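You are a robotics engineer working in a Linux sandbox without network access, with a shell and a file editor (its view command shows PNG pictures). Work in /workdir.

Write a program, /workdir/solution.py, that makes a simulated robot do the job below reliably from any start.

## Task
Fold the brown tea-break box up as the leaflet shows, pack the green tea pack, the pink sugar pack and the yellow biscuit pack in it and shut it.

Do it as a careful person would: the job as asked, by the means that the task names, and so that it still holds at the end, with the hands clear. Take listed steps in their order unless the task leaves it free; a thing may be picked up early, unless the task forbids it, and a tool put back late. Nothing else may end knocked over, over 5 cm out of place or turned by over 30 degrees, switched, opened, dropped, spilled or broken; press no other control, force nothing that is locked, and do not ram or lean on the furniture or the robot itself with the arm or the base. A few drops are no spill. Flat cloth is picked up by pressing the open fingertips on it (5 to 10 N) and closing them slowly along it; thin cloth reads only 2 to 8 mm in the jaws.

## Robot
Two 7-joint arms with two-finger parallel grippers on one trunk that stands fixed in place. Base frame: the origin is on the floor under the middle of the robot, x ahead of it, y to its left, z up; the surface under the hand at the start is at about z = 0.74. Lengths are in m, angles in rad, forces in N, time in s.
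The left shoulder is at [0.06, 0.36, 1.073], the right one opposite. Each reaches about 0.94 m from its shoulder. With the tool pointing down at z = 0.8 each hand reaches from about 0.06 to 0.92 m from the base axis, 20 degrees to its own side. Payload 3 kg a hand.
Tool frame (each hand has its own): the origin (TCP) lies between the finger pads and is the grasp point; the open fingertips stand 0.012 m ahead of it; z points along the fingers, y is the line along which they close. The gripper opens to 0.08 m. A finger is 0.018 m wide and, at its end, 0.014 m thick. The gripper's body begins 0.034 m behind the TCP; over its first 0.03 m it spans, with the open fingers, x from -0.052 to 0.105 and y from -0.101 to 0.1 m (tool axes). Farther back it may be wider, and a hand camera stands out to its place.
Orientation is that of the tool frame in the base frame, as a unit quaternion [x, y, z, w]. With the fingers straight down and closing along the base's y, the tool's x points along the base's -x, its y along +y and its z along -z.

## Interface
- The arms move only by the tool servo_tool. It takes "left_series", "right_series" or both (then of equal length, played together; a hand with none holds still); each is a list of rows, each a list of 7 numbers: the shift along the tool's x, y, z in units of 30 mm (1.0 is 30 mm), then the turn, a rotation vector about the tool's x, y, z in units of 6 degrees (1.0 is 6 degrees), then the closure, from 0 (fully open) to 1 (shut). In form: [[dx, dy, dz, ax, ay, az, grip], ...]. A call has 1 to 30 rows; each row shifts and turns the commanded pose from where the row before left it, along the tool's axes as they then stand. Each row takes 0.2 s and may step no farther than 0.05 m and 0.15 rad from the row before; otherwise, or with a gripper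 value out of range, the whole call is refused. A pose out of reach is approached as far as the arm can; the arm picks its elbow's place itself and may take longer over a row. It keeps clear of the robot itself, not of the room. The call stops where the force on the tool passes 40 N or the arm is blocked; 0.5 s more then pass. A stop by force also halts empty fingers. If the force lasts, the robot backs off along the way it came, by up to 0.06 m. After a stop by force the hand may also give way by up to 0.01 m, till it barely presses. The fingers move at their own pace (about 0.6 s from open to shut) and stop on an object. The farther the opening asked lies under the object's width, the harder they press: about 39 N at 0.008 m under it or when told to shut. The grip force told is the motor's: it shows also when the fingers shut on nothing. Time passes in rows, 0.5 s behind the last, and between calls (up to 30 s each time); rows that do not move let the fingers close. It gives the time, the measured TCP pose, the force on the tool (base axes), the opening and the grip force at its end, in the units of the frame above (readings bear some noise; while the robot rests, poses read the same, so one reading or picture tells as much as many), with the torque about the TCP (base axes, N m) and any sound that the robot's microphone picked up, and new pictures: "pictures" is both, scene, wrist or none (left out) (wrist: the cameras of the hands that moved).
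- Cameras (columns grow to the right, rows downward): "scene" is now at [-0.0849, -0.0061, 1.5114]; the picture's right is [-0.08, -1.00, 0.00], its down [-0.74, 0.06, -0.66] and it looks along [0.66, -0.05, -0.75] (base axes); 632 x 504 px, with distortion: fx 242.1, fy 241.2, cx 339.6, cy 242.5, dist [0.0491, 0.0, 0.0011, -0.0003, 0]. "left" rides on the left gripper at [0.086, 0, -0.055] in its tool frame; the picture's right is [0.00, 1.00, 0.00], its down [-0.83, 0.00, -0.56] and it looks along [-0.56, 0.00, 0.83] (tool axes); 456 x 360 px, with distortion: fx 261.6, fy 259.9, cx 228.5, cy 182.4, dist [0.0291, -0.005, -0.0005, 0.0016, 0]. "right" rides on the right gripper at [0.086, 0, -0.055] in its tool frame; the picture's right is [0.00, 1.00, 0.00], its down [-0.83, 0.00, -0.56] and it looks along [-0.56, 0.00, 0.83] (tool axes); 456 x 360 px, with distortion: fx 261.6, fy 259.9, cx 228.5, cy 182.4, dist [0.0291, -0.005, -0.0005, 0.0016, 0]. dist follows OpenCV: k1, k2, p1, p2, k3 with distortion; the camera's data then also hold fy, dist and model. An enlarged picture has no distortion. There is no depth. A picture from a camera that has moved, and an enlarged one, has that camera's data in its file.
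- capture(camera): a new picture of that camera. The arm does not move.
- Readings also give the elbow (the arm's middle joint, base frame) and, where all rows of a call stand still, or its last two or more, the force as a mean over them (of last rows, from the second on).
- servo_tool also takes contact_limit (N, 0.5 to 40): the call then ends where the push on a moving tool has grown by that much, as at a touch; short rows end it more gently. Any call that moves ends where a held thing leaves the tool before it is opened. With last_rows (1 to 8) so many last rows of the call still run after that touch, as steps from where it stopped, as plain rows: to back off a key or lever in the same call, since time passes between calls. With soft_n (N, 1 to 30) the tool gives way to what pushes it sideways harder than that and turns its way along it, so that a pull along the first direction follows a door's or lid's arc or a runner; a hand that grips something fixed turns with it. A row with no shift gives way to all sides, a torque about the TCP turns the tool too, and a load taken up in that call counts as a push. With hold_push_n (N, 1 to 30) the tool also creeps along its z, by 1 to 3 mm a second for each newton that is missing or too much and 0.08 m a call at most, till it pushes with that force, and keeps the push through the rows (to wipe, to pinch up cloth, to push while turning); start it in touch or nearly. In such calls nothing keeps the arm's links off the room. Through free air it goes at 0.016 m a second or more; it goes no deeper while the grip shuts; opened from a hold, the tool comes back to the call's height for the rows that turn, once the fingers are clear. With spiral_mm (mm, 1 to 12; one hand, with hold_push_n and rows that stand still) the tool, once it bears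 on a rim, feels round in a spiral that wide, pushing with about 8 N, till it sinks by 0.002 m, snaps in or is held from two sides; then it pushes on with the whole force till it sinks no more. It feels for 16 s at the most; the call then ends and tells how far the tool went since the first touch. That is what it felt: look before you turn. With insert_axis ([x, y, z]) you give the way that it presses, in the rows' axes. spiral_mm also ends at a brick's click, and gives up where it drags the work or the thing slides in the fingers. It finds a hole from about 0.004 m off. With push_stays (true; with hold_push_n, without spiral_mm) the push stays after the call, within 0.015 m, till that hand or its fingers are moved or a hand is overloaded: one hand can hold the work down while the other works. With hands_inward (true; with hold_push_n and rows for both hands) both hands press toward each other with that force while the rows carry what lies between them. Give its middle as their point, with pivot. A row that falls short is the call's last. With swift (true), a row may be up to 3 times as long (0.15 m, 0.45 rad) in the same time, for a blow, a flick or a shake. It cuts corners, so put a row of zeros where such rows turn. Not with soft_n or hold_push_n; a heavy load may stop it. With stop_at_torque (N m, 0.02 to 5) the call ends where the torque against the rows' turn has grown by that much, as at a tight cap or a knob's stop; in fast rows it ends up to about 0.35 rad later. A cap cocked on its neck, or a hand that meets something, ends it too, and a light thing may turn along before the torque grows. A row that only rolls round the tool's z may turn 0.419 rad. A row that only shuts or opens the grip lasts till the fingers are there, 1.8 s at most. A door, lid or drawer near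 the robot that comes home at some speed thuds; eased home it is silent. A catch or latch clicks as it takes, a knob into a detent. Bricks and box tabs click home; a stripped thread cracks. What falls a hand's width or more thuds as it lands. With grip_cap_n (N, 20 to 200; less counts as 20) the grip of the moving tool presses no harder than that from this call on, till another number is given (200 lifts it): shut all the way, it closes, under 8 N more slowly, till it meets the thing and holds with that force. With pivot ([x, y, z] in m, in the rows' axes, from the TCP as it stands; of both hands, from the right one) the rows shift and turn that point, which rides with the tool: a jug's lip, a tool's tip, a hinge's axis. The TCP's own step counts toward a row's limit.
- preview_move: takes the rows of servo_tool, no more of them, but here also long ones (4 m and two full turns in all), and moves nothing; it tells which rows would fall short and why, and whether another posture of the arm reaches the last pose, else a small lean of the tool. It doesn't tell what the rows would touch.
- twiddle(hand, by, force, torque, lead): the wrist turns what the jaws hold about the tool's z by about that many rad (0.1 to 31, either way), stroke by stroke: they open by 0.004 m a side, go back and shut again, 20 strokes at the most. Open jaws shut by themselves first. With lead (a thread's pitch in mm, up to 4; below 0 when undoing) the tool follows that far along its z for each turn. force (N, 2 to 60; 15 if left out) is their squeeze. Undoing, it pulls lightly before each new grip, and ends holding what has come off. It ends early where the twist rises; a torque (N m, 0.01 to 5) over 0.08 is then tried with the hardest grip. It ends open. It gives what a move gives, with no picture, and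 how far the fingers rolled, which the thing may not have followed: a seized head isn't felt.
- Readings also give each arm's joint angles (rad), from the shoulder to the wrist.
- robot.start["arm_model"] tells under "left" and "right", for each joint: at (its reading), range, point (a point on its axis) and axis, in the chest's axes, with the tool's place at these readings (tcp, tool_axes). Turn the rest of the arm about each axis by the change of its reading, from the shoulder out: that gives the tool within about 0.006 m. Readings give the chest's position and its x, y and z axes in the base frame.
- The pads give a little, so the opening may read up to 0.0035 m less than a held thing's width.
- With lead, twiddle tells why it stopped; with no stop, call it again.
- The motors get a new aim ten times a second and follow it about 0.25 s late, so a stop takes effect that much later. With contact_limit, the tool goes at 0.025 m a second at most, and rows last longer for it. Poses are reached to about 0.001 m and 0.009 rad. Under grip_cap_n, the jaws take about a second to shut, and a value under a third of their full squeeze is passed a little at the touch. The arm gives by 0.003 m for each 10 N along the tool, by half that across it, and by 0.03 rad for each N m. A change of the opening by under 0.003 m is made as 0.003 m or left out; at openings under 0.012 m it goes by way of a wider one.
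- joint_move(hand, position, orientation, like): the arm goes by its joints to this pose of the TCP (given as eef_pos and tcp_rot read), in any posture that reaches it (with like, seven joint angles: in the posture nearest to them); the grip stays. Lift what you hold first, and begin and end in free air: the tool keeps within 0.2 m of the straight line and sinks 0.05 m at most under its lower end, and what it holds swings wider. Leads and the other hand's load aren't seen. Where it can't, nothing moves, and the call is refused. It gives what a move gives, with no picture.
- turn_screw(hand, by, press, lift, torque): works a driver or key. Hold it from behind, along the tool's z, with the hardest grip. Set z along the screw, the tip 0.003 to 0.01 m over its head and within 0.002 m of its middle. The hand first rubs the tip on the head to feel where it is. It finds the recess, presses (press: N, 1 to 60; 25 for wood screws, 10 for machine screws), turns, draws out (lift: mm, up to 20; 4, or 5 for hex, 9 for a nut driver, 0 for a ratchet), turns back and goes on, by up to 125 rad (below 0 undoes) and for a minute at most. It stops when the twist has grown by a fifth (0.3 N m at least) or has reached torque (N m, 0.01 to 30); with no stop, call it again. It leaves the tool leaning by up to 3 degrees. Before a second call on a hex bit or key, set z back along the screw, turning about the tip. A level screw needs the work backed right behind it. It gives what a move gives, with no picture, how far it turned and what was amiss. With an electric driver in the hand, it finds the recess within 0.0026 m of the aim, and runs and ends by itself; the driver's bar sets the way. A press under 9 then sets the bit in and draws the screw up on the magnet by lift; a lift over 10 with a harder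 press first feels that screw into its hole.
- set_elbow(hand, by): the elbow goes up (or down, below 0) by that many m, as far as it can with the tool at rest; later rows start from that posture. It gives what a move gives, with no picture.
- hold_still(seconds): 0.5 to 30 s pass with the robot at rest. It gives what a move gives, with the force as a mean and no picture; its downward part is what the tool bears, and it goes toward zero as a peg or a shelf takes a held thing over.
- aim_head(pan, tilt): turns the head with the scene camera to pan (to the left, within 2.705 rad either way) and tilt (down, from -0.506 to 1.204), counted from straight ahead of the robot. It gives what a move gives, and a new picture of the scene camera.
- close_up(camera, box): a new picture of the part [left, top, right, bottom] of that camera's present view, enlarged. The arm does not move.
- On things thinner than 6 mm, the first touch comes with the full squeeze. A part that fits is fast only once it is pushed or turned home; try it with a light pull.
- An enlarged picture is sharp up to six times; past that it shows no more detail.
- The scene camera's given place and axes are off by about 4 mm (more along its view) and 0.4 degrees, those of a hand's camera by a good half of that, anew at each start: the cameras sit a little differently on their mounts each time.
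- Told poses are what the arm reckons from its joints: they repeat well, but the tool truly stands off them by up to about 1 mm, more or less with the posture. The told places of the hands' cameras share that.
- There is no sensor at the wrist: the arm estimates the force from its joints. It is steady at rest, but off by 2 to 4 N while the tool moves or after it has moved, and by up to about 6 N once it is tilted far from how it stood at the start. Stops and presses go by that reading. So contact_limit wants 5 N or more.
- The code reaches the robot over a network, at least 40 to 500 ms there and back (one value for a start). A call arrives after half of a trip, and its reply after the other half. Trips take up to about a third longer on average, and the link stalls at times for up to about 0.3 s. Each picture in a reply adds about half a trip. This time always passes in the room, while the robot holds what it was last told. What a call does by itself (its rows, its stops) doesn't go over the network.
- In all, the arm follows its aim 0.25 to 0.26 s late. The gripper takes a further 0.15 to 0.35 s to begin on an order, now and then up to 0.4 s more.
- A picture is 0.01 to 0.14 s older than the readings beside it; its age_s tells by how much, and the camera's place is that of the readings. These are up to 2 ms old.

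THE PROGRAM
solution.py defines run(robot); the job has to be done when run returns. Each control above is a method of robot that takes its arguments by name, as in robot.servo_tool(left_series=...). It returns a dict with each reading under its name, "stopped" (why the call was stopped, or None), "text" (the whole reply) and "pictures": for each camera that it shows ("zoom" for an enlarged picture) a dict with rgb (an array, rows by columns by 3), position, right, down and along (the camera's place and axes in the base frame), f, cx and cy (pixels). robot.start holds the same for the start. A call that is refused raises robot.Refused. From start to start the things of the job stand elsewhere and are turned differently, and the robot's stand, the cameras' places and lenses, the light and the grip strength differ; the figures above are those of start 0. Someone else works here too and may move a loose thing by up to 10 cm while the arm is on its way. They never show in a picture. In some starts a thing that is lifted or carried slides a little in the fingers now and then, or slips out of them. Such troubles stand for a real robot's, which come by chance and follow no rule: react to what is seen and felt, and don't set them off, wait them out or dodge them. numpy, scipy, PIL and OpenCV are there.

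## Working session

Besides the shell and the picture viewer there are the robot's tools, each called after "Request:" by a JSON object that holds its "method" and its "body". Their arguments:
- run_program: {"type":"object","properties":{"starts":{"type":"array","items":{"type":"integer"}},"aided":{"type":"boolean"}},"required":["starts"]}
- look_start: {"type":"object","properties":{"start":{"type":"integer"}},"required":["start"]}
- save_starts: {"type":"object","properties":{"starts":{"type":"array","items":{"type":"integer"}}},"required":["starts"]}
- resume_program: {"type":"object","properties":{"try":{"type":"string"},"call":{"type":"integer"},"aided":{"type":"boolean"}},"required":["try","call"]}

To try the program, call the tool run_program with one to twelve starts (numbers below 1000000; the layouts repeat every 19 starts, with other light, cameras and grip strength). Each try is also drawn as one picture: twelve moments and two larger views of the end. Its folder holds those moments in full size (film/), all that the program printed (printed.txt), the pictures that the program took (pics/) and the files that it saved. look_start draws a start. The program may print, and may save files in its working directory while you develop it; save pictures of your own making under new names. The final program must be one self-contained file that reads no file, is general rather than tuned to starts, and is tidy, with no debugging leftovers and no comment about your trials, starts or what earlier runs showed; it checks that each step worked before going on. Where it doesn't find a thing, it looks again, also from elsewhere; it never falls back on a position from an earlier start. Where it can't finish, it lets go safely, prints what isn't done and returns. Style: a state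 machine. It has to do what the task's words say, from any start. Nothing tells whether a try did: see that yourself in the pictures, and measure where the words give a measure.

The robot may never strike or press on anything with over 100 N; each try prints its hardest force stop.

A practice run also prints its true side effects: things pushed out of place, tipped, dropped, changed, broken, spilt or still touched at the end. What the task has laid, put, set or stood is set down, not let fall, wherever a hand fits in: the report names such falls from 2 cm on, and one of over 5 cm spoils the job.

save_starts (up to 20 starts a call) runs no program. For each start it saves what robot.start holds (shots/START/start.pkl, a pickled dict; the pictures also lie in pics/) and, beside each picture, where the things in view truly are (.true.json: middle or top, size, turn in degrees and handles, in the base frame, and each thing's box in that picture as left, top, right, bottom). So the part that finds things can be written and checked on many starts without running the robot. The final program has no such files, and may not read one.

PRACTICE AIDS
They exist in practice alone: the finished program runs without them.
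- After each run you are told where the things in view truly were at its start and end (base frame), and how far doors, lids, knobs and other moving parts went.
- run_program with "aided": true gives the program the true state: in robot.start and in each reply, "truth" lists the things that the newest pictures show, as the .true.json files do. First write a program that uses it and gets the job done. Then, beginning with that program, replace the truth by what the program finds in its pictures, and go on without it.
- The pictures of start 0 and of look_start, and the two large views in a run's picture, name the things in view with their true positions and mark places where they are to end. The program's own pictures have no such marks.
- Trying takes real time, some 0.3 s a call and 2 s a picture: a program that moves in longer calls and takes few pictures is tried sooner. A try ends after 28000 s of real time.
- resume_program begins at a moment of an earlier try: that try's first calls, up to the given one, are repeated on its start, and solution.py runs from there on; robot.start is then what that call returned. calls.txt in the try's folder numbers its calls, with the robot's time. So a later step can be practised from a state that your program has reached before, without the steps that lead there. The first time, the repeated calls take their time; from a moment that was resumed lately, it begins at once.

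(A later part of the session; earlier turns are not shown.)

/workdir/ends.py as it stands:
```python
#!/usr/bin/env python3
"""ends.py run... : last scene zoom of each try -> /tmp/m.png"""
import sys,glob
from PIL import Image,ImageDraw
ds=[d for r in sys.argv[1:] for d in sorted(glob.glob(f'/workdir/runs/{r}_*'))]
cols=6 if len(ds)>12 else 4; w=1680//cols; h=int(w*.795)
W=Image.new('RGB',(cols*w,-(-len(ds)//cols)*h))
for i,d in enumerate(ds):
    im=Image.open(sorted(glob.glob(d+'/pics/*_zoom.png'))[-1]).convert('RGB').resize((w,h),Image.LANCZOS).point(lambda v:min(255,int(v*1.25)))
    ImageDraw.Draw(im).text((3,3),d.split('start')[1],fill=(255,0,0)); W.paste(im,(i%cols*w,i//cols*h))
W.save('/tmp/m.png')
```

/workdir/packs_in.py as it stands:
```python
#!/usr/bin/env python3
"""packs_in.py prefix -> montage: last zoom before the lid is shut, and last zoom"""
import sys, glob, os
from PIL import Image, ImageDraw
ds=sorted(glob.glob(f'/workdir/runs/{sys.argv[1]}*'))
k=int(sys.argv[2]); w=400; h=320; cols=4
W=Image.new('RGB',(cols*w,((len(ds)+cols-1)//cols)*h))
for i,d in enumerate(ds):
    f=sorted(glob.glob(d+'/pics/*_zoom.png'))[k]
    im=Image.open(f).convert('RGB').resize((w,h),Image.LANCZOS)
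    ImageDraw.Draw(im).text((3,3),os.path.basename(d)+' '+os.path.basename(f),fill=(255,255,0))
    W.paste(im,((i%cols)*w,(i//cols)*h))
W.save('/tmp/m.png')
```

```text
truly, at the end (base frame, m): brown tea-break box middle [0.527, 0.0, 0.741], turned -90.0 degrees; thumb nut middle [0.575, 0.52, 0.747], turned -90.0 degrees; cup sign middle [0.666, 0.515, 0.795], turned -90.0 degrees; thumb nut middle [0.575, 0.6, 0.747], turned -90.0 degrees; brown tea-break box left wall top middle [0.527, 0.1, 0.805], turned to 84.8 degrees (shut 90.0, open 0.0); brown tea-break box right wall top middle [0.526, -0.1, 0.805], turned to 81.2 degrees (shut 90.0, open 0.0); brown tea-break box left outer wall middle [0.527, 0.104, 0.773], turned to 89.6 degrees (shut 90.0, open 0.0); brown tea-break box right outer wall middle [0.526, -0.103, 0.773], turned to 89.6 degrees (shut 90.0, open 0.0); brown tea-break box left inner wall middle [0.527, 0.097, 0.774], turned to 94.5 degrees (shut 90.0, open 0.0); brown tea-break box right inner wall middle [0.526, -0.096, 0.775], turned to 98.1 degrees (shut 90.0, open 0.0); brown tea-break box left lid wing middle [0.528, 0.093, 0.779], turned to 89.1 degrees (shut 90.0, open 0.0); brown tea-break box right lid wing middle [0.527, -0.092, 0.779], turned to 89.1 degrees (shut 90.0, open 0.0); strainer middle [0.665, 0.615, 0.752], turned -90.0 degrees; brown tea-break box lid middle [0.527, 0.0, 0.802], turned to 91.5 degrees (shut 90.0, open 0.0)
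truly, parts that move: brown tea-break box left front ear turns from 90 (shut) to 0 (open) degrees: -0 at the start, -0 to 153.8 on the way, 89.5 at the end; brown tea-break box left outer wall turns from 90 (shut) to 0 (open) degrees: -0 at the start, -1.4 to 90.4 on the way, 89.6 at the end; brown tea-break box left wall top turns from 90 (shut) to 0 (open) degrees: 0 at the start, -0.6 to 98.9 on the way, 84.8 at the end; brown tea-break box right front ear turns from 90 (shut) to 0 (open) degrees: -0 at the start, -0 to 153.9 on the way, 89.5 at the end; brown tea-break box left inner wall turns from 90 (shut) to 0 (open) degrees: 0 at the start, -0.2 to 109 on the way, 94.5 at the end; brown tea-break box front wall turns from 90 (shut) to 0 (open) degrees: 0 at the start, 0 to 119 on the way, 89.3 at the end; brown tea-break box right inner wall turns from 90 (shut) to 0 (open) degrees: 0 at the start, 0 to 109.9 on the way, 98.1 at the end; brown tea-break box right wall top turns from 90 (shut) to 0 (open) degrees: 0 at the start, 0 to 98 on the way, 81.2 at the end
Trying to make room for folding: the green pack was moved.
The box is folded, packed and shut.

start 202: the program ran to its end; ended at 810 s after 423 calls; force stops 0; side effects: none; picture: runs/133_start202/film.png
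truly, at the start (base frame, m): brown tea-break box middle [0.427, -0.144, 0.741], turned -127.0 degrees; green tea pack middle [0.665, 0.224, 0.749], turned 97.0 degrees; brown tea-break box inside top [0.43, -0.147, 0.743], turned -127.0 degrees; pink sugar pack middle [0.526, -0.462, 0.748], turned 160.0 degrees; yellow biscuit pack middle [0.399, -0.417, 0.749], turned 112.0 degrees; brown tea-break box left front ear middle [0.433, 0.01, 0.741], turned to -0.0 degrees (shut 90.0, open 0.0); brown tea-break box right back ear middle [0.421, -0.299, 0.741], turned to 0.0 degrees (shut 90.0, open 0.0); brown tea-break box right inner wall middle [0.303, -0.306, 0.741], turned to 0.0 degrees (shut 90.0, open 0.0); brown tea-break box right lid wing middle [0.5, -0.346, 0.741], turned to 0.0 degrees (shut 90.0, open 0.0); brown tea-break box right wall top middle [0.324, -0.279, 0.741], turned to 0.0 degrees (shut 90.0, open 0.0); brown tea-break box right outer wall middle [0.345, -0.252, 0.741], turned to -0.0 degrees (shut 90.0, open 0.0); brown tea-break box left outer wall middle [0.509, -0.037, 0.741], turned to -0.0 degrees (shut 90.0, open 0.0); brown tea-break box left wall top middle [0.53, -0.01, 0.741], turned to 0.0 degrees (shut 90.0, open 0.0); brown tea-break box left inner wall middle [0.551, 0.018, 0.741], turned to 0.0 degrees (shut 90.0, open 0.0); brown tea-break box front wall middle [0.355, -0.09, 0.741], turned to 0.0 degrees (shut 90.0, open 0.0); brown tea-break box right front ear middle [0.279, -0.19, 0.741], turned to -0.0 degrees (shut 90.0, open 0.0)
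truly, at the end (base frame, m): brown tea-break box middle [0.501, 0.001, 0.741], turned -91.0 degrees; cup sign middle [0.566, 0.465, 0.795], turned -90.0 degrees; thumb nut middle [0.475, 0.47, 0.747], turned -90.0 degrees; thumb nut middle [0.475, 0.55, 0.747], turned -90.0 degrees; drain funnel middle [0.665, 0.465, 0.778], turned -90.0 degrees; strainer middle [0.565, 0.565, 0.752], turned -90.0 degrees; drain bottle middle [0.665, 0.565, 0.8], turned -90.0 degrees; brown tea-break box left wall top middle [0.502, 0.101, 0.805], turned to 81.2 degrees (shut 90.0, open 0.0); brown tea-break box right wall top middle [0.5, -0.099, 0.805], turned to 84.9 degrees (shut 90.0, open 0.0); brown tea-break box left outer wall middle [0.503, 0.104, 0.773], turned to 89.6 degrees (shut 90.0, open 0.0); brown tea-break box right outer wall middle [0.5, -0.103, 0.773], turned to 89.6 degrees (shut 90.0, open 0.0); brown tea-break box left inner wall middle [0.502, 0.097, 0.775], turned to 98.1 degrees (shut 90.0, open 0.0); brown tea-break box left lid wing middle [0.503, 0.093, 0.779], turned to 89.1 degrees (shut 90.0, open 0.0); brown tea-break box right inner wall middle [0.5, -0.096, 0.774], turned to 94.4 degrees (shut 90.0, open 0.0); brown tea-break box right lid wing middle [0.501, -0.092, 0.779], turned to 89.1 degrees (shut 90.0, open 0.0); brown tea-break box lid middle [0.502, 0.001, 0.802], turned to 91.3 degrees (shut 90.0, open 0.0)
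truly, parts that move: brown tea-break box left front ear turns from 90 (shut) to 0 (open) degrees: -0 at the start, -0 to 157.2 on the way, 89.5 at the end; brown tea-break box right back ear turns from 90 (shut) to 0 (open) degrees: 0 at the start, -69.9 to 142.4 on the way, 89.5 at the end; brown tea-break box right inner wall turns from 90 (shut) to 0 (open) degrees: 0 at the start, 0 to 104.9 on the way, 94.4 at the end; brown tea-break box right lid wing turns from 90 (shut) to 0 (open) degrees: 0 at the start, 0 to 143.3 on the way, 89.1 at the end; brown tea-break box right wall top turns from 90 (shut) to 0 (open) degrees: 0 at the start, 0 to 99.3 on the way, 84.9 at the end; brown tea-break box right outer wall turns from 90 (shut) to 0 (open) degrees: -0 at the start, -1.5 to 90.4 on the way, 89.6 at the end; brown tea-break box left outer wall turns from 90 (shut) to 0 (open) degrees: -0 at the start, -1.7 to 90.4 on the way, 89.6 at the end; brown tea-break box left wall top turns from 90 (shut) to 0 (open) degrees: 0 at the start, -0.7 to 94.3 on the way, 81.2 at the end
The box is folded, packed and shut.

start 203: the program ran to its end; ended at 761 s after 425 calls; force stops 0; side effects: none; picture: runs/133_start203/film.png
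truly, at the start (base frame, m): brown tea-break box middle [0.435, 0.0, 0.741], turned -61.0 degrees; green tea pack middle [0.575, 0.346, 0.749], turned 166.0 degrees; brown tea-break box inside top [0.439, 0.002, 0.743], turned -61.0 degrees; pink sugar pack middle [0.736, -0.255, 0.748], turned -8.0 degrees; yellow biscuit pack middle [0.498, -0.413, 0.749], turned -154.0 degrees; brown tea-break box left lid wing middle [0.538, 0.188, 0.741], turned to 0.0 degrees (shut 90.0, open 0.0); brown tea-break box right inner wall middle [0.533, -0.179, 0.741], turned to 0.0 degrees (shut 90.0, open 0.0); brown tea-break box right front ear middle [0.417, -0.154, 0.741], turned to -0.0 degrees (shut 90.0, open 0.0); brown tea-break box right wall top middle [0.517, -0.149, 0.741], turned to 0.0 degrees (shut 90.0, open 0.0); brown tea-break box right outer wall middle [0.5, -0.119, 0.741], turned to -0.0 degrees (shut 90.0, open 0.0); brown tea-break box tuck flap middle [0.667, 0.127, 0.741], turned to -0.0 degrees (shut 90.0, open 0.0); brown tea-break box lid middle [0.592, 0.086, 0.741], turned to -0.0 degrees (shut 90.0, open 0.0); brown tea-break box left back ear middle [0.453, 0.153, 0.741], turned to 0.0 degrees (shut 90.0, open 0.0); brown tea-break box back wall middle [0.515, 0.043, 0.741], turned to -0.0 degrees (shut 90.0, open 0.0); brown tea-break box right back ear middle [0.574, -0.068, 0.741], turned to 0.0 degrees (shut 90.0, open 0.0); brown tea-break box left outer wall middle [0.37, 0.118, 0.741], turned to -0.0 degrees (shut 90.0, open 0.0)
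truly, at the end (base frame, m): brown tea-break box middle [0.524, 0.0, 0.741], turned -92.0 degrees; thumb nut middle [0.525, 0.52, 0.747], turned -90.0 degrees; cup sign middle [0.616, 0.515, 0.795], turned -90.0 degrees; thumb nut middle [0.525, 0.6, 0.747], turned -90.0 degrees; brown tea-break box left wall top middle [0.527, 0.1, 0.805], turned to 82.4 degrees (shut 90.0, open 0.0); brown tea-break box right wall top middle [0.521, -0.1, 0.805], turned to 83.2 degrees (shut 90.0, open 0.0); strainer middle [0.615, 0.615, 0.752], turned -90.0 degrees; brown tea-break box left front ear middle [0.494, 0.101, 0.772], turned to 89.5 degrees (shut 90.0, open 0.0); brown tea-break box left outer wall middle [0.527, 0.104, 0.773], turned to 89.6 degrees (shut 90.0, open 0.0); brown tea-break box right outer wall middle [0.521, -0.103, 0.773], turned to 89.6 degrees (shut 90.0, open 0.0); brown tea-break box left inner wall middle [0.527, 0.097, 0.774], turned to 96.8 degrees (shut 90.0, open 0.0); brown tea-break box right inner wall middle [0.521, -0.096, 0.774], turned to 96.1 degrees (shut 90.0, open 0.0); brown tea-break box left lid wing middle [0.528, 0.093, 0.779], turned to 89.1 degrees (shut 90.0, open 0.0); brown tea-break box right lid wing middle [0.522, -0.092, 0.779], turned to 89.1 degrees (shut 90.0, open 0.0); drain bottle middle [0.715, 0.615, 0.8], turned -90.0 degrees; brown tea-break box lid middle [0.525, 0.0, 0.802], turned to 91.4 degrees (shut 90.0, open 0.0)
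truly, parts that move: brown tea-break box left lid wing turns from 90 (shut) to 0 (open) degrees: 0 at the start, 0 to 143.9 on the way, 89.1 at the end; brown tea-break box right inner wall turns from 90 (shut) to 0 (open) degrees: 0 at the start, 0 to 109.6 on the way, 96.1 at the end; brown tea-break box right front ear turns from 90 (shut) to 0 (open) degrees: -0 at the start, -0 to 153.9 on the way, 89.5 at the end; brown tea-break box right wall top turns from 90 (shut) to 0 (open) degrees: 0 at the start, 0 to 98.6 on the way, 83.2 at the end; brown tea-break box right outer wall turns from 90 (shut) to 0 (open) degrees: -0 at the start, -1.7 to 90.4 on the way, 89.6 at the end; brown tea-break box tuck flap turns from 90 (shut) to 0 (open) degrees: -0 at the start, -2.6 to 116.9 on the way, 88.2 at the end; brown tea-break box lid turns from 90 (shut) to 0 (open) degrees: -0 at the start, -26.4 to 91.4 on the way, 91.4 at the end; brown tea-break box left back ear turns from 90 (shut) to 0 (open) degrees: 0 at the start, -69.1 to 143.1 on the way, 89.6 at the end
The box is folded, packed and shut.

start 204: the program ran to its end; ended at 771 s after 437 calls; force stops 0; side effects: none; picture: runs/133_start204/film.png
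truly, at the start (base frame, m): brown tea-break box middle [0.418, 0.055, 0.741], turned -85.0 degrees; green tea pack middle [0.668, 0.28, 0.749], turned 6.0 degrees; brown tea-break box inside top [0.422, 0.055, 0.743], turned -85.0 degrees; pink sugar pack middle [0.383, -0.297, 0.748], turned -133.0 degrees; yellow biscuit pack middle [0.415, -0.468, 0.749], turned 91.0 degrees; brown tea-break box left lid wing middle [0.588, 0.185, 0.741], turned to 0.0 degrees (shut 90.0, open 0.0); brown tea-break box tuck flap middle [0.682, 0.078, 0.741], turned to -0.0 degrees (shut 90.0, open 0.0); brown tea-break box lid middle [0.597, 0.07, 0.741], turned to -0.0 degrees (shut 90.0, open 0.0); brown tea-break box left back ear middle [0.496, 0.188, 0.741], turned to 0.0 degrees (shut 90.0, open 0.0); brown tea-break box right inner wall middle [0.436, -0.148, 0.741], turned to 0.0 degrees (shut 90.0, open 0.0); brown tea-break box right wall top middle [0.433, -0.114, 0.741], turned to 0.0 degrees (shut 90.0, open 0.0); brown tea-break box back wall middle [0.509, 0.063, 0.741], turned to -0.0 degrees (shut 90.0, open 0.0); cup sign middle [0.616, 0.465, 0.795], turned -90.0 degrees; brown tea-break box right outer wall middle [0.43, -0.08, 0.741], turned to -0.0 degrees (shut 90.0, open 0.0); brown tea-break box right back ear middle [0.518, -0.063, 0.741], turned to 0.0 degrees (shut 90.0, open 0.0); drain funnel middle [0.715, 0.465, 0.778], turned -90.0 degrees
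truly, at the end (base frame, m): brown tea-break box middle [0.516, -0.001, 0.741], turned -91.0 degrees; thumb nut middle [0.525, 0.47, 0.747], turned -90.0 degrees; cup sign middle [0.616, 0.465, 0.795], turned -90.0 degrees; thumb nut middle [0.525, 0.55, 0.747], turned -90.0 degrees; strainer middle [0.615, 0.565, 0.752], turned -90.0 degrees; drain funnel middle [0.715, 0.465, 0.778], turned -90.0 degrees; brown tea-break box right wall top middle [0.514, -0.101, 0.805], turned to 83.9 degrees (shut 90.0, open 0.0); brown tea-break box left wall top middle [0.519, 0.1, 0.805], turned to 81.0 degrees (shut 90.0, open 0.0); drain bottle middle [0.715, 0.565, 0.8], turned -90.0 degrees; brown tea-break box right outer wall middle [0.514, -0.104, 0.773], turned to 89.6 degrees (shut 90.0, open 0.0); brown tea-break box left outer wall middle [0.519, 0.103, 0.773], turned to 89.6 degrees (shut 90.0, open 0.0); brown tea-break box right inner wall middle [0.514, -0.097, 0.774], turned to 95.4 degrees (shut 90.0, open 0.0); brown tea-break box right lid wing middle [0.515, -0.093, 0.779], turned to 89.1 degrees (shut 90.0, open 0.0); brown tea-break box left inner wall middle [0.519, 0.096, 0.775], turned to 98.3 degrees (shut 90.0, open 0.0); brown tea-break box left lid wing middle [0.519, 0.092, 0.779], turned to 89.1 degrees (shut 90.0, open 0.0); brown tea-break box lid middle [0.517, -0.001, 0.802], turned to 91.4 degrees (shut 90.0, open 0.0)
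truly, parts that move: brown tea-break box left lid wing turns from 90 (shut) to 0 (open) degrees: 0 at the start, 0 to 144.5 on the way, 89.1 at the end; brown tea-break box tuck flap turns from 90 (shut) to 0 (open) degrees: -0 at the start, -1.5 to 117.6 on the way, 88.1 at the end; brown tea-break box lid turns from 90 (shut) to 0 (open) degrees: -0 at the start, -26.9 to 91.4 on the way, 91.4 at the end; brown tea-break box left back ear turns from 90 (shut) to 0 (open) degrees: 0 at the start, -67.7 to 144.6 on the way, 89.5 at the end; brown tea-break box right inner wall turns from 90 (shut) to 0 (open) degrees: 0 at the start, 0 to 110.4 on the way, 95.4 at the end; brown tea-break box right wall top turns from 90 (shut) to 0 (open) degrees: 0 at the start, 0 to 99.1 on the way, 83.9 at the end; brown tea-break box back wall turns from 90 (shut) to 0 (open) degrees: -0 at the start, -0 to 159 on the way, 90.9 at the end; brown tea-break box right outer wall turns from 90 (shut) to 0 (open) degrees: -0 at the start, -1.5 to 90.4 on the way, 89.6 at the end
The box is folded, packed and shut.

start 205: the program ran to its end; ended at 872 s after 503 calls; force stops 0; side effects: none; picture: runs/133_start205/film.png
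truly, at the start (base frame, m): brown tea-break box middle [0.461, 0.006, 0.741], turned -99.0 degrees; green tea pack middle [0.719, 0.225, 0.749], turned -133.0 degrees; brown tea-break box inside top [0.464, 0.005, 0.743], turned -99.0 degrees; pink sugar pack middle [0.602, -0.294, 0.748], turned 31.0 degrees; yellow biscuit pack middle [0.426, -0.328, 0.749], turned -164.0 degrees; brown tea-break box left back ear middle [0.569, 0.116, 0.741], turned to 0.0 degrees (shut 90.0, open 0.0); brown tea-break box left lid wing middle [0.657, 0.091, 0.741], turned to 0.0 degrees (shut 90.0, open 0.0); brown tea-break box left wall top middle [0.487, 0.174, 0.741], turned to 0.0 degrees (shut 90.0, open 0.0); brown tea-break box left outer wall middle [0.482, 0.139, 0.741], turned to -0.0 degrees (shut 90.0, open 0.0); brown tea-break box left inner wall middle [0.493, 0.208, 0.741], turned to 0.0 degrees (shut 90.0, open 0.0); brown tea-break box right inner wall middle [0.428, -0.196, 0.741], turned to 0.0 degrees (shut 90.0, open 0.0); brown tea-break box back wall middle [0.55, -0.008, 0.741], turned to -0.0 degrees (shut 90.0, open 0.0); brown tea-break box lid middle [0.638, -0.022, 0.741], turned to -0.0 degrees (shut 90.0, open 0.0); brown tea-break box right wall top middle [0.434, -0.162, 0.741], turned to 0.0 degrees (shut 90.0, open 0.0); brown tea-break box left front ear middle [0.392, 0.145, 0.741], turned to -0.0 degrees (shut 90.0, open 0.0); brown tea-break box right outer wall middle [0.439, -0.127, 0.741], turned to -0.0 degrees (shut 90.0, open 0.0)
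truly, at the end (base frame, m): brown tea-break box middle [0.525, -0.001, 0.741], turned -92.0 degrees; thumb nut middle [0.575, 0.52, 0.747], turned -90.0 degrees; cup sign middle [0.666, 0.515, 0.795], turned -90.0 degrees; thumb nut middle [0.575, 0.6, 0.747], turned -90.0 degrees; brown tea-break box right wall top middle [0.522, -0.101, 0.805], turned to 81.1 degrees (shut 90.0, open 0.0); brown tea-break box left wall top middle [0.528, 0.099, 0.805], turned to 81.9 degrees (shut 90.0, open 0.0); brown tea-break box right outer wall middle [0.522, -0.105, 0.773], turned to 89.6 degrees (shut 90.0, open 0.0); brown tea-break box left outer wall middle [0.528, 0.102, 0.773], turned to 89.6 degrees (shut 90.0, open 0.0); brown tea-break box right inner wall middle [0.522, -0.097, 0.775], turned to 98.1 degrees (shut 90.0, open 0.0); brown tea-break box right lid wing middle [0.523, -0.093, 0.779], turned to 89.1 degrees (shut 90.0, open 0.0); brown tea-break box left inner wall middle [0.527, 0.095, 0.774], turned to 97.4 degrees (shut 90.0, open 0.0); brown tea-break box left lid wing middle [0.528, 0.091, 0.779], turned to 89.1 degrees (shut 90.0, open 0.0); strainer middle [0.665, 0.615, 0.752], turned -90.0 degrees; brown tea-break box lid middle [0.526, -0.001, 0.802], turned to 91.5 degrees (shut 90.0, open 0.0); brown tea-break box front wall middle [0.465, 0.001, 0.773], turned to 89.3 degrees (shut 90.0, open 0.0)
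truly, parts that move: brown tea-break box left back ear turns from 90 (shut) to 0 (open) degrees: 0 at the start, -74.6 to 145.3 on the way, 89.5 at the end; brown tea-break box left lid wing turns from 90 (shut) to 0 (open) degrees: 0 at the start, 0 to 142.3 on the way, 89.1 at the end; brown tea-break box left wall top turns from 90 (shut) to 0 (open) degrees: 0 at the start, -0.7 to 98 on the way, 81.9 at the end; brown tea-break box left outer wall turns from 90 (shut) to 0 (open) degrees: -0 at the start, -1.3 to 90.3 on the way, 89.6 at the end; brown tea-break box left inner wall turns from 90 (shut) to 0 (open) degrees: 0 at the start, 0 to 109.7 on the way, 97.4 at the end; brown tea-break box right inner wall turns from 90 (shut) to 0 (open) degrees: 0 at the start, 0 to 107.1 on the way, 98.1 at the end; brown tea-break box back wall turns from 90 (shut) to 0 (open) degrees: -0 at the start, -0 to 161.1 on the way, 90.8 at the end; brown tea-break box lid turns from 90 (shut) to 0 (open) degrees: -0 at the start, -25.8 to 91.5 on the way, 91.5 at the end
Trying to lay the three packs in the box: the yellow pack slipped out of the fingers.
Trying to lay the three packs in the box: the yellow pack slipped out of the fingers.
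The box is folded, packed and shut.

start 206: the program ran to its end; ended at 793 s after 474 calls; force stops 1, the hardest at 40 N; side effects: none; picture: runs/133_start206/film.png
truly, at the start (base frame, m): brown tea-break box middle [0.512, -0.163, 0.741], turned 42.0 degrees; green tea pack middle [0.652, 0.211, 0.749], turned -67.0 degrees; brown tea-break box inside top [0.509, -0.16, 0.743], turned 42.0 degrees; pink sugar pack middle [0.743, -0.332, 0.748], turned -61.0 degrees; yellow biscuit pack middle [0.517, -0.418, 0.749], turned 47.0 degrees; brown tea-break box right lid wing middle [0.478, 0.048, 0.741], turned to 0.0 degrees (shut 90.0, open 0.0); brown tea-break box right back ear middle [0.547, -0.013, 0.741], turned to 0.0 degrees (shut 90.0, open 0.0); brown tea-break box lid middle [0.393, -0.029, 0.741], turned to -0.0 degrees (shut 90.0, open 0.0); brown tea-break box tuck flap middle [0.336, 0.035, 0.741], turned to -0.0 degrees (shut 90.0, open 0.0); brown tea-break box back wall middle [0.452, -0.096, 0.741], turned to -0.0 degrees (shut 90.0, open 0.0); brown tea-break box left front ear middle [0.477, -0.314, 0.741], turned to -0.0 degrees (shut 90.0, open 0.0); brown tea-break box left inner wall middle [0.359, -0.299, 0.741], turned to 0.0 degrees (shut 90.0, open 0.0); brown tea-break box left wall top middle [0.385, -0.276, 0.741], turned to -0.0 degrees (shut 90.0, open 0.0); brown tea-break box right outer wall middle [0.613, -0.074, 0.741], turned to -0.0 degrees (shut 90.0, open 0.0); brown tea-break box right wall top middle [0.639, -0.051, 0.741], turned to 0.0 degrees (shut 90.0, open 0.0); brown tea-break box left outer wall middle [0.411, -0.253, 0.741], turned to -0.0 degrees (shut 90.0, open 0.0)
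truly, at the end (base frame, m): brown tea-break box middle [0.524, 0.0, 0.741], turned -91.0 degrees; thumb nut middle [0.575, 0.52, 0.747], turned -90.0 degrees; cup sign middle [0.666, 0.515, 0.795], turned -90.0 degrees; thumb nut middle [0.575, 0.6, 0.747], turned -90.0 degrees; brown tea-break box right wall top middle [0.521, -0.101, 0.805], turned to 82.9 degrees (shut 90.0, open 0.0); brown tea-break box left wall top middle [0.526, 0.1, 0.805], turned to 80.6 degrees (shut 90.0, open 0.0); brown tea-break box left front ear middle [0.493, 0.1, 0.772], turned to 89.5 degrees (shut 90.0, open 0.0); brown tea-break box right outer wall middle [0.521, -0.104, 0.773], turned to 89.6 degrees (shut 90.0, open 0.0); brown tea-break box left outer wall middle [0.526, 0.103, 0.773], turned to 89.6 degrees (shut 90.0, open 0.0); brown tea-break box right inner wall middle [0.522, -0.097, 0.774], turned to 96.4 degrees (shut 90.0, open 0.0); brown tea-break box left inner wall middle [0.526, 0.096, 0.775], turned to 98.6 degrees (shut 90.0, open 0.0); brown tea-break box right lid wing middle [0.523, -0.093, 0.779], turned to 89.1 degrees (shut 90.0, open 0.0); brown tea-break box left lid wing middle [0.527, 0.092, 0.779], turned to 89.1 degrees (shut 90.0, open 0.0); strainer middle [0.665, 0.615, 0.752], turned -90.0 degrees; brown tea-break box lid middle [0.524, 0.0, 0.802], turned to 91.5 degrees (shut 90.0, open 0.0); brown tea-break box front wall middle [0.464, 0.001, 0.773], turned to 89.4 degrees (shut 90.0, open 0.0)
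truly, parts that move: brown tea-break box right lid wing turns from 90 (shut) to 0 (open) degrees: 0 at the start, 0 to 143 on the way, 89.1 at the end; brown tea-break box right back ear turns from 90 (shut) to 0 (open) degrees: 0 at the start, -73.9 to 144.6 on the way, 89.5 at the end; brown tea-break box lid turns from 90 (shut) to 0 (open) degrees: -0 at the start, -26.6 to 91.5 on the way, 91.5 at the end; brown tea-break box tuck flap turns from 90 (shut) to 0 (open) degrees: -0 at the start, -3.2 to 117.7 on the way, 88.1 at the end; brown tea-break box back wall turns from 90 (shut) to 0 (open) degrees: -0 at the start, -0 to 160.9 on the way, 90.8 at the end; brown tea-break box left front ear turns from 90 (shut) to 0 (open) degrees: -0 at the start, -0 to 153.8 on the way, 89.5 at the end; brown tea-break box left inner wall turns from 90 (shut) to 0 (open) degrees: 0 at the start, -0.2 to 111.5 on the way, 98.6 at the end; brown tea-break box left wall top turns from 90 (shut) to 0 (open) degrees: -0 at the start, -0.6 to 97.8 on the way, 80.6 at the end
Trying to fold the front wall up: stopped in row 5 (left hand): the force on the tool passed its limit at 40 N (the readings are from after the stop); the commanded pose is now the measured one.
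Trying to lay the three packs in the box: the fingers came down on the pink pack.
The box is folded, packed and shut.

start 211: the program ran to its end; ended at 934 s after 566 calls; force stops 1, the hardest at 40 N; side effects: none; picture: runs/133_start211/film.png
truly, at the start (base frame, m): brown tea-break box middle [0.526, -0.035, 0.741], turned 116.0 degrees; green tea pack middle [0.789, 0.237, 0.749], turned 81.0 degrees; brown tea-break box inside top [0.522, -0.037, 0.743], turned 116.0 degrees; pink sugar pack middle [0.643, -0.342, 0.748], turned 58.0 degrees; yellow biscuit pack middle [0.472, -0.311, 0.749], turned 63.0 degrees; brown tea-break box right front ear middle [0.551, 0.117, 0.741], turned to -0.0 degrees (shut 90.0, open 0.0); brown tea-break box front wall middle [0.607, 0.004, 0.741], turned to 0.0 degrees (shut 90.0, open 0.0); brown tea-break box left inner wall middle [0.615, -0.219, 0.741], turned to 0.0 degrees (shut 90.0, open 0.0); brown tea-break box left back ear middle [0.5, -0.187, 0.741], turned to 0.0 degrees (shut 90.0, open 0.0); brown tea-break box left wall top middle [0.6, -0.188, 0.741], turned to 0.0 degrees (shut 90.0, open 0.0); brown tea-break box left lid wing middle [0.414, -0.217, 0.741], turned to 0.0 degrees (shut 90.0, open 0.0); brown tea-break box right outer wall middle [0.467, 0.087, 0.741], turned to -0.0 degrees (shut 90.0, open 0.0); brown tea-break box right wall top middle [0.451, 0.118, 0.741], turned to 0.0 degrees (shut 90.0, open 0.0); brown tea-break box left outer wall middle [0.584, -0.156, 0.741], turned to -0.0 degrees (shut 90.0, open 0.0); brown tea-break box right inner wall middle [0.437, 0.149, 0.741], turned to 0.0 degrees (shut 90.0, open 0.0); brown tea-break box left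 front ear middle [0.661, -0.11, 0.741], turned to -0.0 degrees (shut 90.0, open 0.0)
truly, at the end (base frame, m): brown tea-break box middle [0.525, 0.001, 0.741], turned -91.0 degrees; thumb nut middle [0.575, 0.42, 0.747], turned -90.0 degrees; thumb nut middle [0.575, 0.5, 0.747], turned -90.0 degrees; cup sign middle [0.666, 0.415, 0.795], turned -90.0 degrees; strainer middle [0.665, 0.515, 0.752], turned -90.0 degrees; brown tea-break box left wall top middle [0.526, 0.101, 0.805], turned to 80.9 degrees (shut 90.0, open 0.0); brown tea-break box right wall top middle [0.523, -0.099, 0.805], turned to 82.0 degrees (shut 90.0, open 0.0); brown tea-break box left front ear middle [0.493, 0.102, 0.772], turned to 89.5 degrees (shut 90.0, open 0.0); brown tea-break box left outer wall middle [0.526, 0.105, 0.773], turned to 89.6 degrees (shut 90.0, open 0.0); brown tea-break box right outer wall middle [0.523, -0.102, 0.773], turned to 89.6 degrees (shut 90.0, open 0.0); drain funnel middle [0.765, 0.415, 0.778], turned -90.0 degrees; brown tea-break box left inner wall middle [0.526, 0.098, 0.775], turned to 98.4 degrees (shut 90.0, open 0.0); brown tea-break box left lid wing middle [0.527, 0.093, 0.779], turned to 89.1 degrees (shut 90.0, open 0.0); brown tea-break box right inner wall middle [0.523, -0.095, 0.774], turned to 97.3 degrees (shut 90.0, open 0.0); brown tea-break box right lid wing middle [0.524, -0.091, 0.779], turned to 89.1 degrees (shut 90.0, open 0.0); top plate middle [0.595, 0.75, 0.761], turned -90.0 degrees
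truly, parts that move: brown tea-break box right front ear turns from 90 (shut) to 0 (open) degrees: -0 at the start, -0 to 151.8 on the way, 89.5 at the end; brown tea-break box front wall turns from 90 (shut) to 0 (open) degrees: 0 at the start, 0 to 119.7 on the way, 89.3 at the end; brown tea-break box left inner wall turns from 90 (shut) to 0 (open) degrees: 0 at the start, -0.2 to 112.5 on the way, 98.4 at the end; brown tea-break box left back ear turns from 90 (shut) to 0 (open) degrees: 0 at the start, -67.3 to 146.9 on the way, 89.5 at the end; brown tea-break box left wall top turns from 90 (shut) to 0 (open) degrees: 0 at the start, -0.6 to 97.9 on the way, 80.9 at the end; brown tea-break box left lid wing turns from 90 (shut) to 0 (open) degrees: 0 at the start, 0 to 141.3 on the way, 89.1 at the end; brown tea-break box right outer wall turns from 90 (shut) to 0 (open) degrees: -0 at the start, -1.7 to 90.4 on the way, 89.6 at the end; brown tea-break box right wall top turns from 90 (shut) to 0 (open) degrees: 0 at the start, 0 to 97.8 on the way, 82 at the end
Trying to fold the front wall up: stopped in row 11 (right hand): the force on the tool passed its limit at 40 N (the readings are from after the stop); the commanded pose is now the measured one.
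Trying to roll the side walls over the ears till they click: the left wall's tabs did not click.
Trying to roll the side walls over the ears till they click: the left wall's tabs did not click.
Trying to lay the three packs in the box: the pink pack is not in the fingers.
The box is folded, packed and shut.

start 213: the program ran to its end; ended at 770 s after 440 calls; force stops 0; side effects: none; picture: runs/133_start213/film.png
truly, at the start (base frame, m): brown tea-break box middle [0.442, -0.062, 0.741], turned -64.0 degrees; green tea pack middle [0.605, 0.24, 0.749], turned 82.0 degrees; brown tea-break box inside top [0.446, -0.061, 0.743], turned -64.0 degrees; pink sugar pack middle [0.526, -0.414, 0.748], turned 31.0 degrees; yellow biscuit pack middle [0.403, -0.355, 0.749], turned -42.0 degrees; brown tea-break box left lid wing middle [0.554, 0.12, 0.741], turned to 0.0 degrees (shut 90.0, open 0.0); brown tea-break box lid middle [0.604, 0.015, 0.741], turned to -0.0 degrees (shut 90.0, open 0.0); brown tea-break box tuck flap middle [0.681, 0.052, 0.741], turned to -0.0 degrees (shut 90.0, open 0.0); brown tea-break box left back ear middle [0.468, 0.09, 0.741], turned to 0.0 degrees (shut 90.0, open 0.0); brown tea-break box right inner wall middle [0.531, -0.246, 0.741], turned to 0.0 degrees (shut 90.0, open 0.0); brown tea-break box back wall middle [0.524, -0.023, 0.741], turned to -0.0 degrees (shut 90.0, open 0.0); brown tea-break box right wall top middle [0.516, -0.216, 0.741], turned to 0.0 degrees (shut 90.0, open 0.0); brown tea-break box right front ear middle [0.416, -0.215, 0.741], turned to -0.0 degrees (shut 90.0, open 0.0); brown tea-break box right outer wall middle [0.501, -0.184, 0.741], turned to -0.0 degrees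 (shut 90.0, open 0.0); brown tea-break box left outer wall middle [0.384, 0.059, 0.741], turned to -0.0 degrees (shut 90.0, open 0.0); brown tea-break box left wall top middle [0.369, 0.091, 0.741], turned to 0.0 degrees (shut 90.0, open 0.0)
truly, at the end (base frame, m): brown tea-break box middle [0.524, 0.001, 0.741], turned -90.0 degrees; thumb nut middle [0.525, 0.47, 0.747], turned -90.0 degrees; cup sign middle [0.616, 0.465, 0.795], turned -90.0 degrees; thumb nut middle [0.525, 0.55, 0.747], turned -90.0 degrees; strainer middle [0.615, 0.565, 0.752], turned -90.0 degrees; drain funnel middle [0.715, 0.465, 0.778], turned -90.0 degrees; brown tea-break box left wall top middle [0.525, 0.101, 0.805], turned to 84.0 degrees (shut 90.0, open 0.0); brown tea-break box right wall top middle [0.523, -0.099, 0.805], turned to 80.8 degrees (shut 90.0, open 0.0); drain bottle middle [0.715, 0.565, 0.8], turned -90.0 degrees; brown tea-break box left outer wall middle [0.525, 0.104, 0.773], turned to 89.6 degrees (shut 90.0, open 0.0); brown tea-break box right outer wall middle [0.523, -0.103, 0.773], turned to 89.6 degrees (shut 90.0, open 0.0); brown tea-break box left inner wall middle [0.525, 0.097, 0.774], turned to 95.3 degrees (shut 90.0, open 0.0); brown tea-break box right inner wall middle [0.523, -0.096, 0.775], turned to 98.4 degrees (shut 90.0, open 0.0); brown tea-break box left lid wing middle [0.525, 0.093, 0.779], turned to 89.1 degrees (shut 90.0, open 0.0); brown tea-break box right lid wing middle [0.524, -0.092, 0.779], turned to 89.1 degrees (shut 90.0, open 0.0); brown tea-break box lid middle [0.524, 0.001, 0.802], turned to 91.2 degrees (shut 90.0, open 0.0)
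truly, parts that move: brown tea-break box left lid wing turns from 90 (shut) to 0 (open) degrees: 0 at the start, 0 to 142.8 on the way, 89.1 at the end; brown tea-break box lid turns from 90 (shut) to 0 (open) degrees: -0 at the start, -25.6 to 91.2 on the way, 91.2 at the end; brown tea-break box tuck flap turns from 90 (shut) to 0 (open) degrees: -0 at the start, -0.6 to 117.2 on the way, 88.3 at the end; brown tea-break box left back ear turns from 90 (shut) to 0 (open) degrees: 0 at the start, -68.5 to 146.3 on the way, 89.6 at the end; brown tea-break box right inner wall turns from 90 (shut) to 0 (open) degrees: 0 at the start, 0 to 109.9 on the way, 98.4 at the end; brown tea-break box back wall turns from 90 (shut) to 0 (open) degrees: -0 at the start, -0 to 159.2 on the way, 91 at the end; brown tea-break box right wall top turns from 90 (shut) to 0 (open) degrees: 0 at the start, 0 to 98.1 on the way, 80.8 at the end; brown tea-break box right front ear turns from 90 (shut) to 0 (open) degrees: -0 at the start, -0 to 149.4 on the way, 89.5 at the end
The box is folded, packed and shut.

start 214: the program ran to its end; ended at 918 s after 466 calls; force stops 0; side effects: none; picture: runs/133_start214/film.png
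truly, at the start (base frame, m): brown tea-break box middle [0.421, -0.01, 0.741], turned -57.0 degrees; green tea pack middle [0.688, 0.282, 0.749], turned 126.0 degrees; brown tea-break box inside top [0.425, -0.007, 0.743], turned -57.0 degrees; pink sugar pack middle [0.599, -0.285, 0.748], turned 155.0 degrees; yellow biscuit pack middle [0.361, -0.294, 0.749], turned -59.0 degrees; brown tea-break box left lid wing middle [0.51, 0.185, 0.741], turned to 0.0 degrees (shut 90.0, open 0.0); brown tea-break box tuck flap middle [0.644, 0.134, 0.741], turned to -0.0 degrees (shut 90.0, open 0.0); brown tea-break box lid middle [0.572, 0.088, 0.741], turned to -0.0 degrees (shut 90.0, open 0.0); brown tea-break box right inner wall middle [0.532, -0.181, 0.741], turned to 0.0 degrees (shut 90.0, open 0.0); brown tea-break box right wall top middle [0.514, -0.152, 0.741], turned to 0.0 degrees (shut 90.0, open 0.0); brown tea-break box right front ear middle [0.415, -0.164, 0.741], turned to -0.0 degrees (shut 90.0, open 0.0); cup sign middle [0.616, 0.465, 0.795], turned -90.0 degrees; brown tea-break box right outer wall middle [0.495, -0.123, 0.741], turned to -0.0 degrees (shut 90.0, open 0.0); brown tea-break box left back ear middle [0.428, 0.145, 0.741], turned to 0.0 degrees (shut 90.0, open 0.0); brown tea-break box back wall middle [0.497, 0.04, 0.741], turned to -0.0 degrees (shut 90.0, open 0.0); drain funnel middle [0.715, 0.465, 0.778], turned -90.0 degrees
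truly, at the end (base frame, m): brown tea-break box middle [0.528, -0.002, 0.741], turned -90.0 degrees; thumb nut middle [0.525, 0.47, 0.747], turned -90.0 degrees; cup sign middle [0.616, 0.465, 0.795], turned -90.0 degrees; thumb nut middle [0.525, 0.55, 0.747], turned -90.0 degrees; strainer middle [0.615, 0.565, 0.752], turned -90.0 degrees; brown tea-break box right wall top middle [0.528, -0.102, 0.805], turned to 83.7 degrees (shut 90.0, open 0.0); brown tea-break box left wall top middle [0.529, 0.098, 0.805], turned to 84.2 degrees (shut 90.0, open 0.0); drain bottle middle [0.715, 0.565, 0.8], turned -90.0 degrees; brown tea-break box right front ear middle [0.494, -0.102, 0.772], turned to 89.5 degrees (shut 90.0, open 0.0); brown tea-break box right outer wall middle [0.528, -0.105, 0.773], turned to 89.6 degrees (shut 90.0, open 0.0); brown tea-break box left front ear middle [0.496, 0.098, 0.772], turned to 89.5 degrees (shut 90.0, open 0.0); brown tea-break box left outer wall middle [0.529, 0.102, 0.773], turned to 89.6 degrees (shut 90.0, open 0.0); brown tea-break box right inner wall middle [0.528, -0.098, 0.774], turned to 95.6 degrees (shut 90.0, open 0.0); brown tea-break box right lid wing middle [0.529, -0.094, 0.779], turned to 89.1 degrees (shut 90.0, open 0.0); brown tea-break box left inner wall middle [0.529, 0.095, 0.774], turned to 95.1 degrees (shut 90.0, open 0.0); brown tea-break box left lid wing middle [0.53, 0.09, 0.779], turned to 89.1 degrees (shut 90.0, open 0.0)
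truly, parts that move: brown tea-break box left lid wing turns from 90 (shut) to 0 (open) degrees: 0 at the start, 0 to 141.6 on the way, 89.1 at the end; brown tea-break box tuck flap turns from 90 (shut) to 0 (open) degrees: -0 at the start, -0 to 115.4 on the way, 88.1 at the end; brown tea-break box lid turns from 90 (shut) to 0 (open) degrees: -0 at the start, -25.4 to 91.5 on the way, 91.5 at the end; brown tea-break box right inner wall turns from 90 (shut) to 0 (open) degrees: 0 at the start, 0 to 108.2 on the way, 95.6 at the end; brown tea-break box right wall top turns from 90 (shut) to 0 (open) degrees: 0 at the start, 0 to 98.2 on the way, 83.7 at the end; brown tea-break box right front ear turns from 90 (shut) to 0 (open) degrees: -0 at the start, -0 to 152.1 on the way, 89.5 at the end; brown tea-break box right outer wall turns from 90 (shut) to 0 (open) degrees: -0 at the start, -1.5 to 90.4 on the way, 89.6 at the end; brown tea-break box left back ear turns from 90 (shut) to 0 (open) degrees: 0 at the start, -74.1 to 147 on the way, 89.5 at the end
The box is folded, packed and shut.

start 233: the program ran to its end; ended at 801 s after 477 calls; force stops 0; side effects: none; picture: runs/133_start233/film.png
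truly, at the start (base frame, m): brown tea-break box middle [0.421, -0.01, 0.741], turned -57.0 degrees; green tea pack middle [0.688, 0.282, 0.749], turned 126.0 degrees; brown tea-break box inside top [0.425, -0.008, 0.743], turned -57.0 degrees; pink sugar pack middle [0.599, -0.285, 0.748], turned 155.0 degrees; yellow biscuit pack middle [0.361, -0.294, 0.749], turned -59.0 degrees; brown tea-break box tuck flap middle [0.644, 0.134, 0.741], turned to -0.0 degrees (shut 90.0, open 0.0); brown tea-break box lid middle [0.572, 0.088, 0.741], turned to -0.0 degrees (shut 90.0, open 0.0); brown tea-break box left lid wing middle [0.51, 0.185, 0.741], turned to 0.0 degrees (shut 90.0, open 0.0); brown tea-break box right inner wall middle [0.532, -0.181, 0.741], turned to 0.0 degrees (shut 90.0, open 0.0); brown tea-break box right lid wing middle [0.635, -0.009, 0.741], turned to 0.0 degrees (shut 90.0, open 0.0); brown tea-break box right wall top middle [0.513, -0.152, 0.741], turned to 0.0 degrees (shut 90.0, open 0.0); brown tea-break box back wall middle [0.498, 0.039, 0.741], turned to -0.0 degrees (shut 90.0, open 0.0); brown tea-break box right outer wall middle [0.495, -0.123, 0.741], turned to -0.0 degrees (shut 90.0, open 0.0); brown tea-break box right front ear middle [0.415, -0.164, 0.741], turned to -0.0 degrees (shut 90.0, open 0.0); cup sign middle [0.616, 0.465, 0.795], turned -90.0 degrees; brown tea-break box left back ear middle [0.428, 0.145, 0.741], turned to 0.0 degrees (shut 90.0, open 0.0)
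truly, at the end (base frame, m): brown tea-break box middle [0.527, 0.0, 0.741], turned -90.0 degrees; thumb nut middle [0.525, 0.47, 0.747], turned -90.0 degrees; cup sign middle [0.616, 0.465, 0.795], turned -90.0 degrees; thumb nut middle [0.525, 0.55, 0.747], turned -90.0 degrees; strainer middle [0.615, 0.565, 0.752], turned -90.0 degrees; brown tea-break box right wall top middle [0.526, -0.1, 0.805], turned to 80.8 degrees (shut 90.0, open 0.0); brown tea-break box left wall top middle [0.528, 0.1, 0.805], turned to 82.2 degrees (shut 90.0, open 0.0); drain bottle middle [0.715, 0.565, 0.8], turned -90.0 degrees; brown tea-break box left front ear middle [0.494, 0.1, 0.772], turned to 89.5 degrees (shut 90.0, open 0.0); brown tea-break box right front ear middle [0.493, -0.1, 0.772], turned to 89.5 degrees (shut 90.0, open 0.0); brown tea-break box right outer wall middle [0.526, -0.104, 0.773], turned to 89.6 degrees (shut 90.0, open 0.0); brown tea-break box left outer wall middle [0.528, 0.103, 0.773], turned to 89.6 degrees (shut 90.0, open 0.0); brown tea-break box right inner wall middle [0.526, -0.097, 0.775], turned to 98.4 degrees (shut 90.0, open 0.0); brown tea-break box left inner wall middle [0.528, 0.096, 0.774], turned to 97.1 degrees (shut 90.0, open 0.0); brown tea-break box right lid wing middle [0.527, -0.093, 0.779], turned to 89.1 degrees (shut 90.0, open 0.0); brown tea-break box left lid wing middle [0.528, 0.092, 0.779], turned to 89.1 degrees (shut 90.0, open 0.0)
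truly, parts that move: brown tea-break box tuck flap turns from 90 (shut) to 0 (open) degrees: -0 at the start, -1.3 to 117.4 on the way, 88.5 at the end; brown tea-break box lid turns from 90 (shut) to 0 (open) degrees: -0 at the start, -27.3 to 91.1 on the way, 91.1 at the end; brown tea-break box left lid wing turns from 90 (shut) to 0 (open) degrees: 0 at the start, 0 to 142.5 on the way, 89.1 at the end; brown tea-break box right inner wall turns from 90 (shut) to 0 (open) degrees: 0 at the start, 0 to 109.9 on the way, 98.4 at the end; brown tea-break box right lid wing turns from 90 (shut) to 0 (open) degrees: 0 at the start, 0 to 141.5 on the way, 89.1 at the end; brown tea-break box right wall top turns from 90 (shut) to 0 (open) degrees: 0 at the start, 0 to 99.1 on the way, 80.8 at the end; brown tea-break box back wall turns from 90 (shut) to 0 (open) degrees: -0 at the start, -0 to 159.4 on the way, 91.2 at the end; brown tea-break box right outer wall turns from 90 (shut) to 0 (open) degrees: -0 at the start, -1.6 to 90.4 on the way, 89.6 at the end
Trying to lay the three packs in the box: the yellow pack slipped out of the fingers.
The box is folded, packed and shut.
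```

```bash
cd /workdir && ./ends.py 133 && cp /tmp/m.png /tmp/ends133.png && ./packs_in.py 133 -3 && cp /tmp/m.png /tmp/packs133.png && ./leaf.py 133; cmp solution.py versions/v7.py && cmp solution.py runs/133_start233/solution.py && echo "solution.py is the tried one"; grep -n -i "open(\|truth\|pickle\|debug\|todo" solution.py
```

```text
133_start199 5 dx -2 (max -1) dy -1
133_start200 7 dx -1 (max 28) dy -20
133_start201 8 dx -2 (max -1) dy -1
133_start202 18 dx -1 (max -1) dy -1
133_start203 23 dx -1 (max -1) dy -1
133_start204 16 dx -1 (max -0) dy -1
133_start205 10 dx -1 (max 0) dy -0
133_start206 10 dx -2 (max -2) dy -1
133_start211 6 dx -1 (max -1) dy -1
133_start213 14 dx -1 (max -1) dy -0
133_start214 9 dx -2 (max -1) dy -1
133_start233 11 dx -2 (max -1) dy -1
solution.py is the tried one
```

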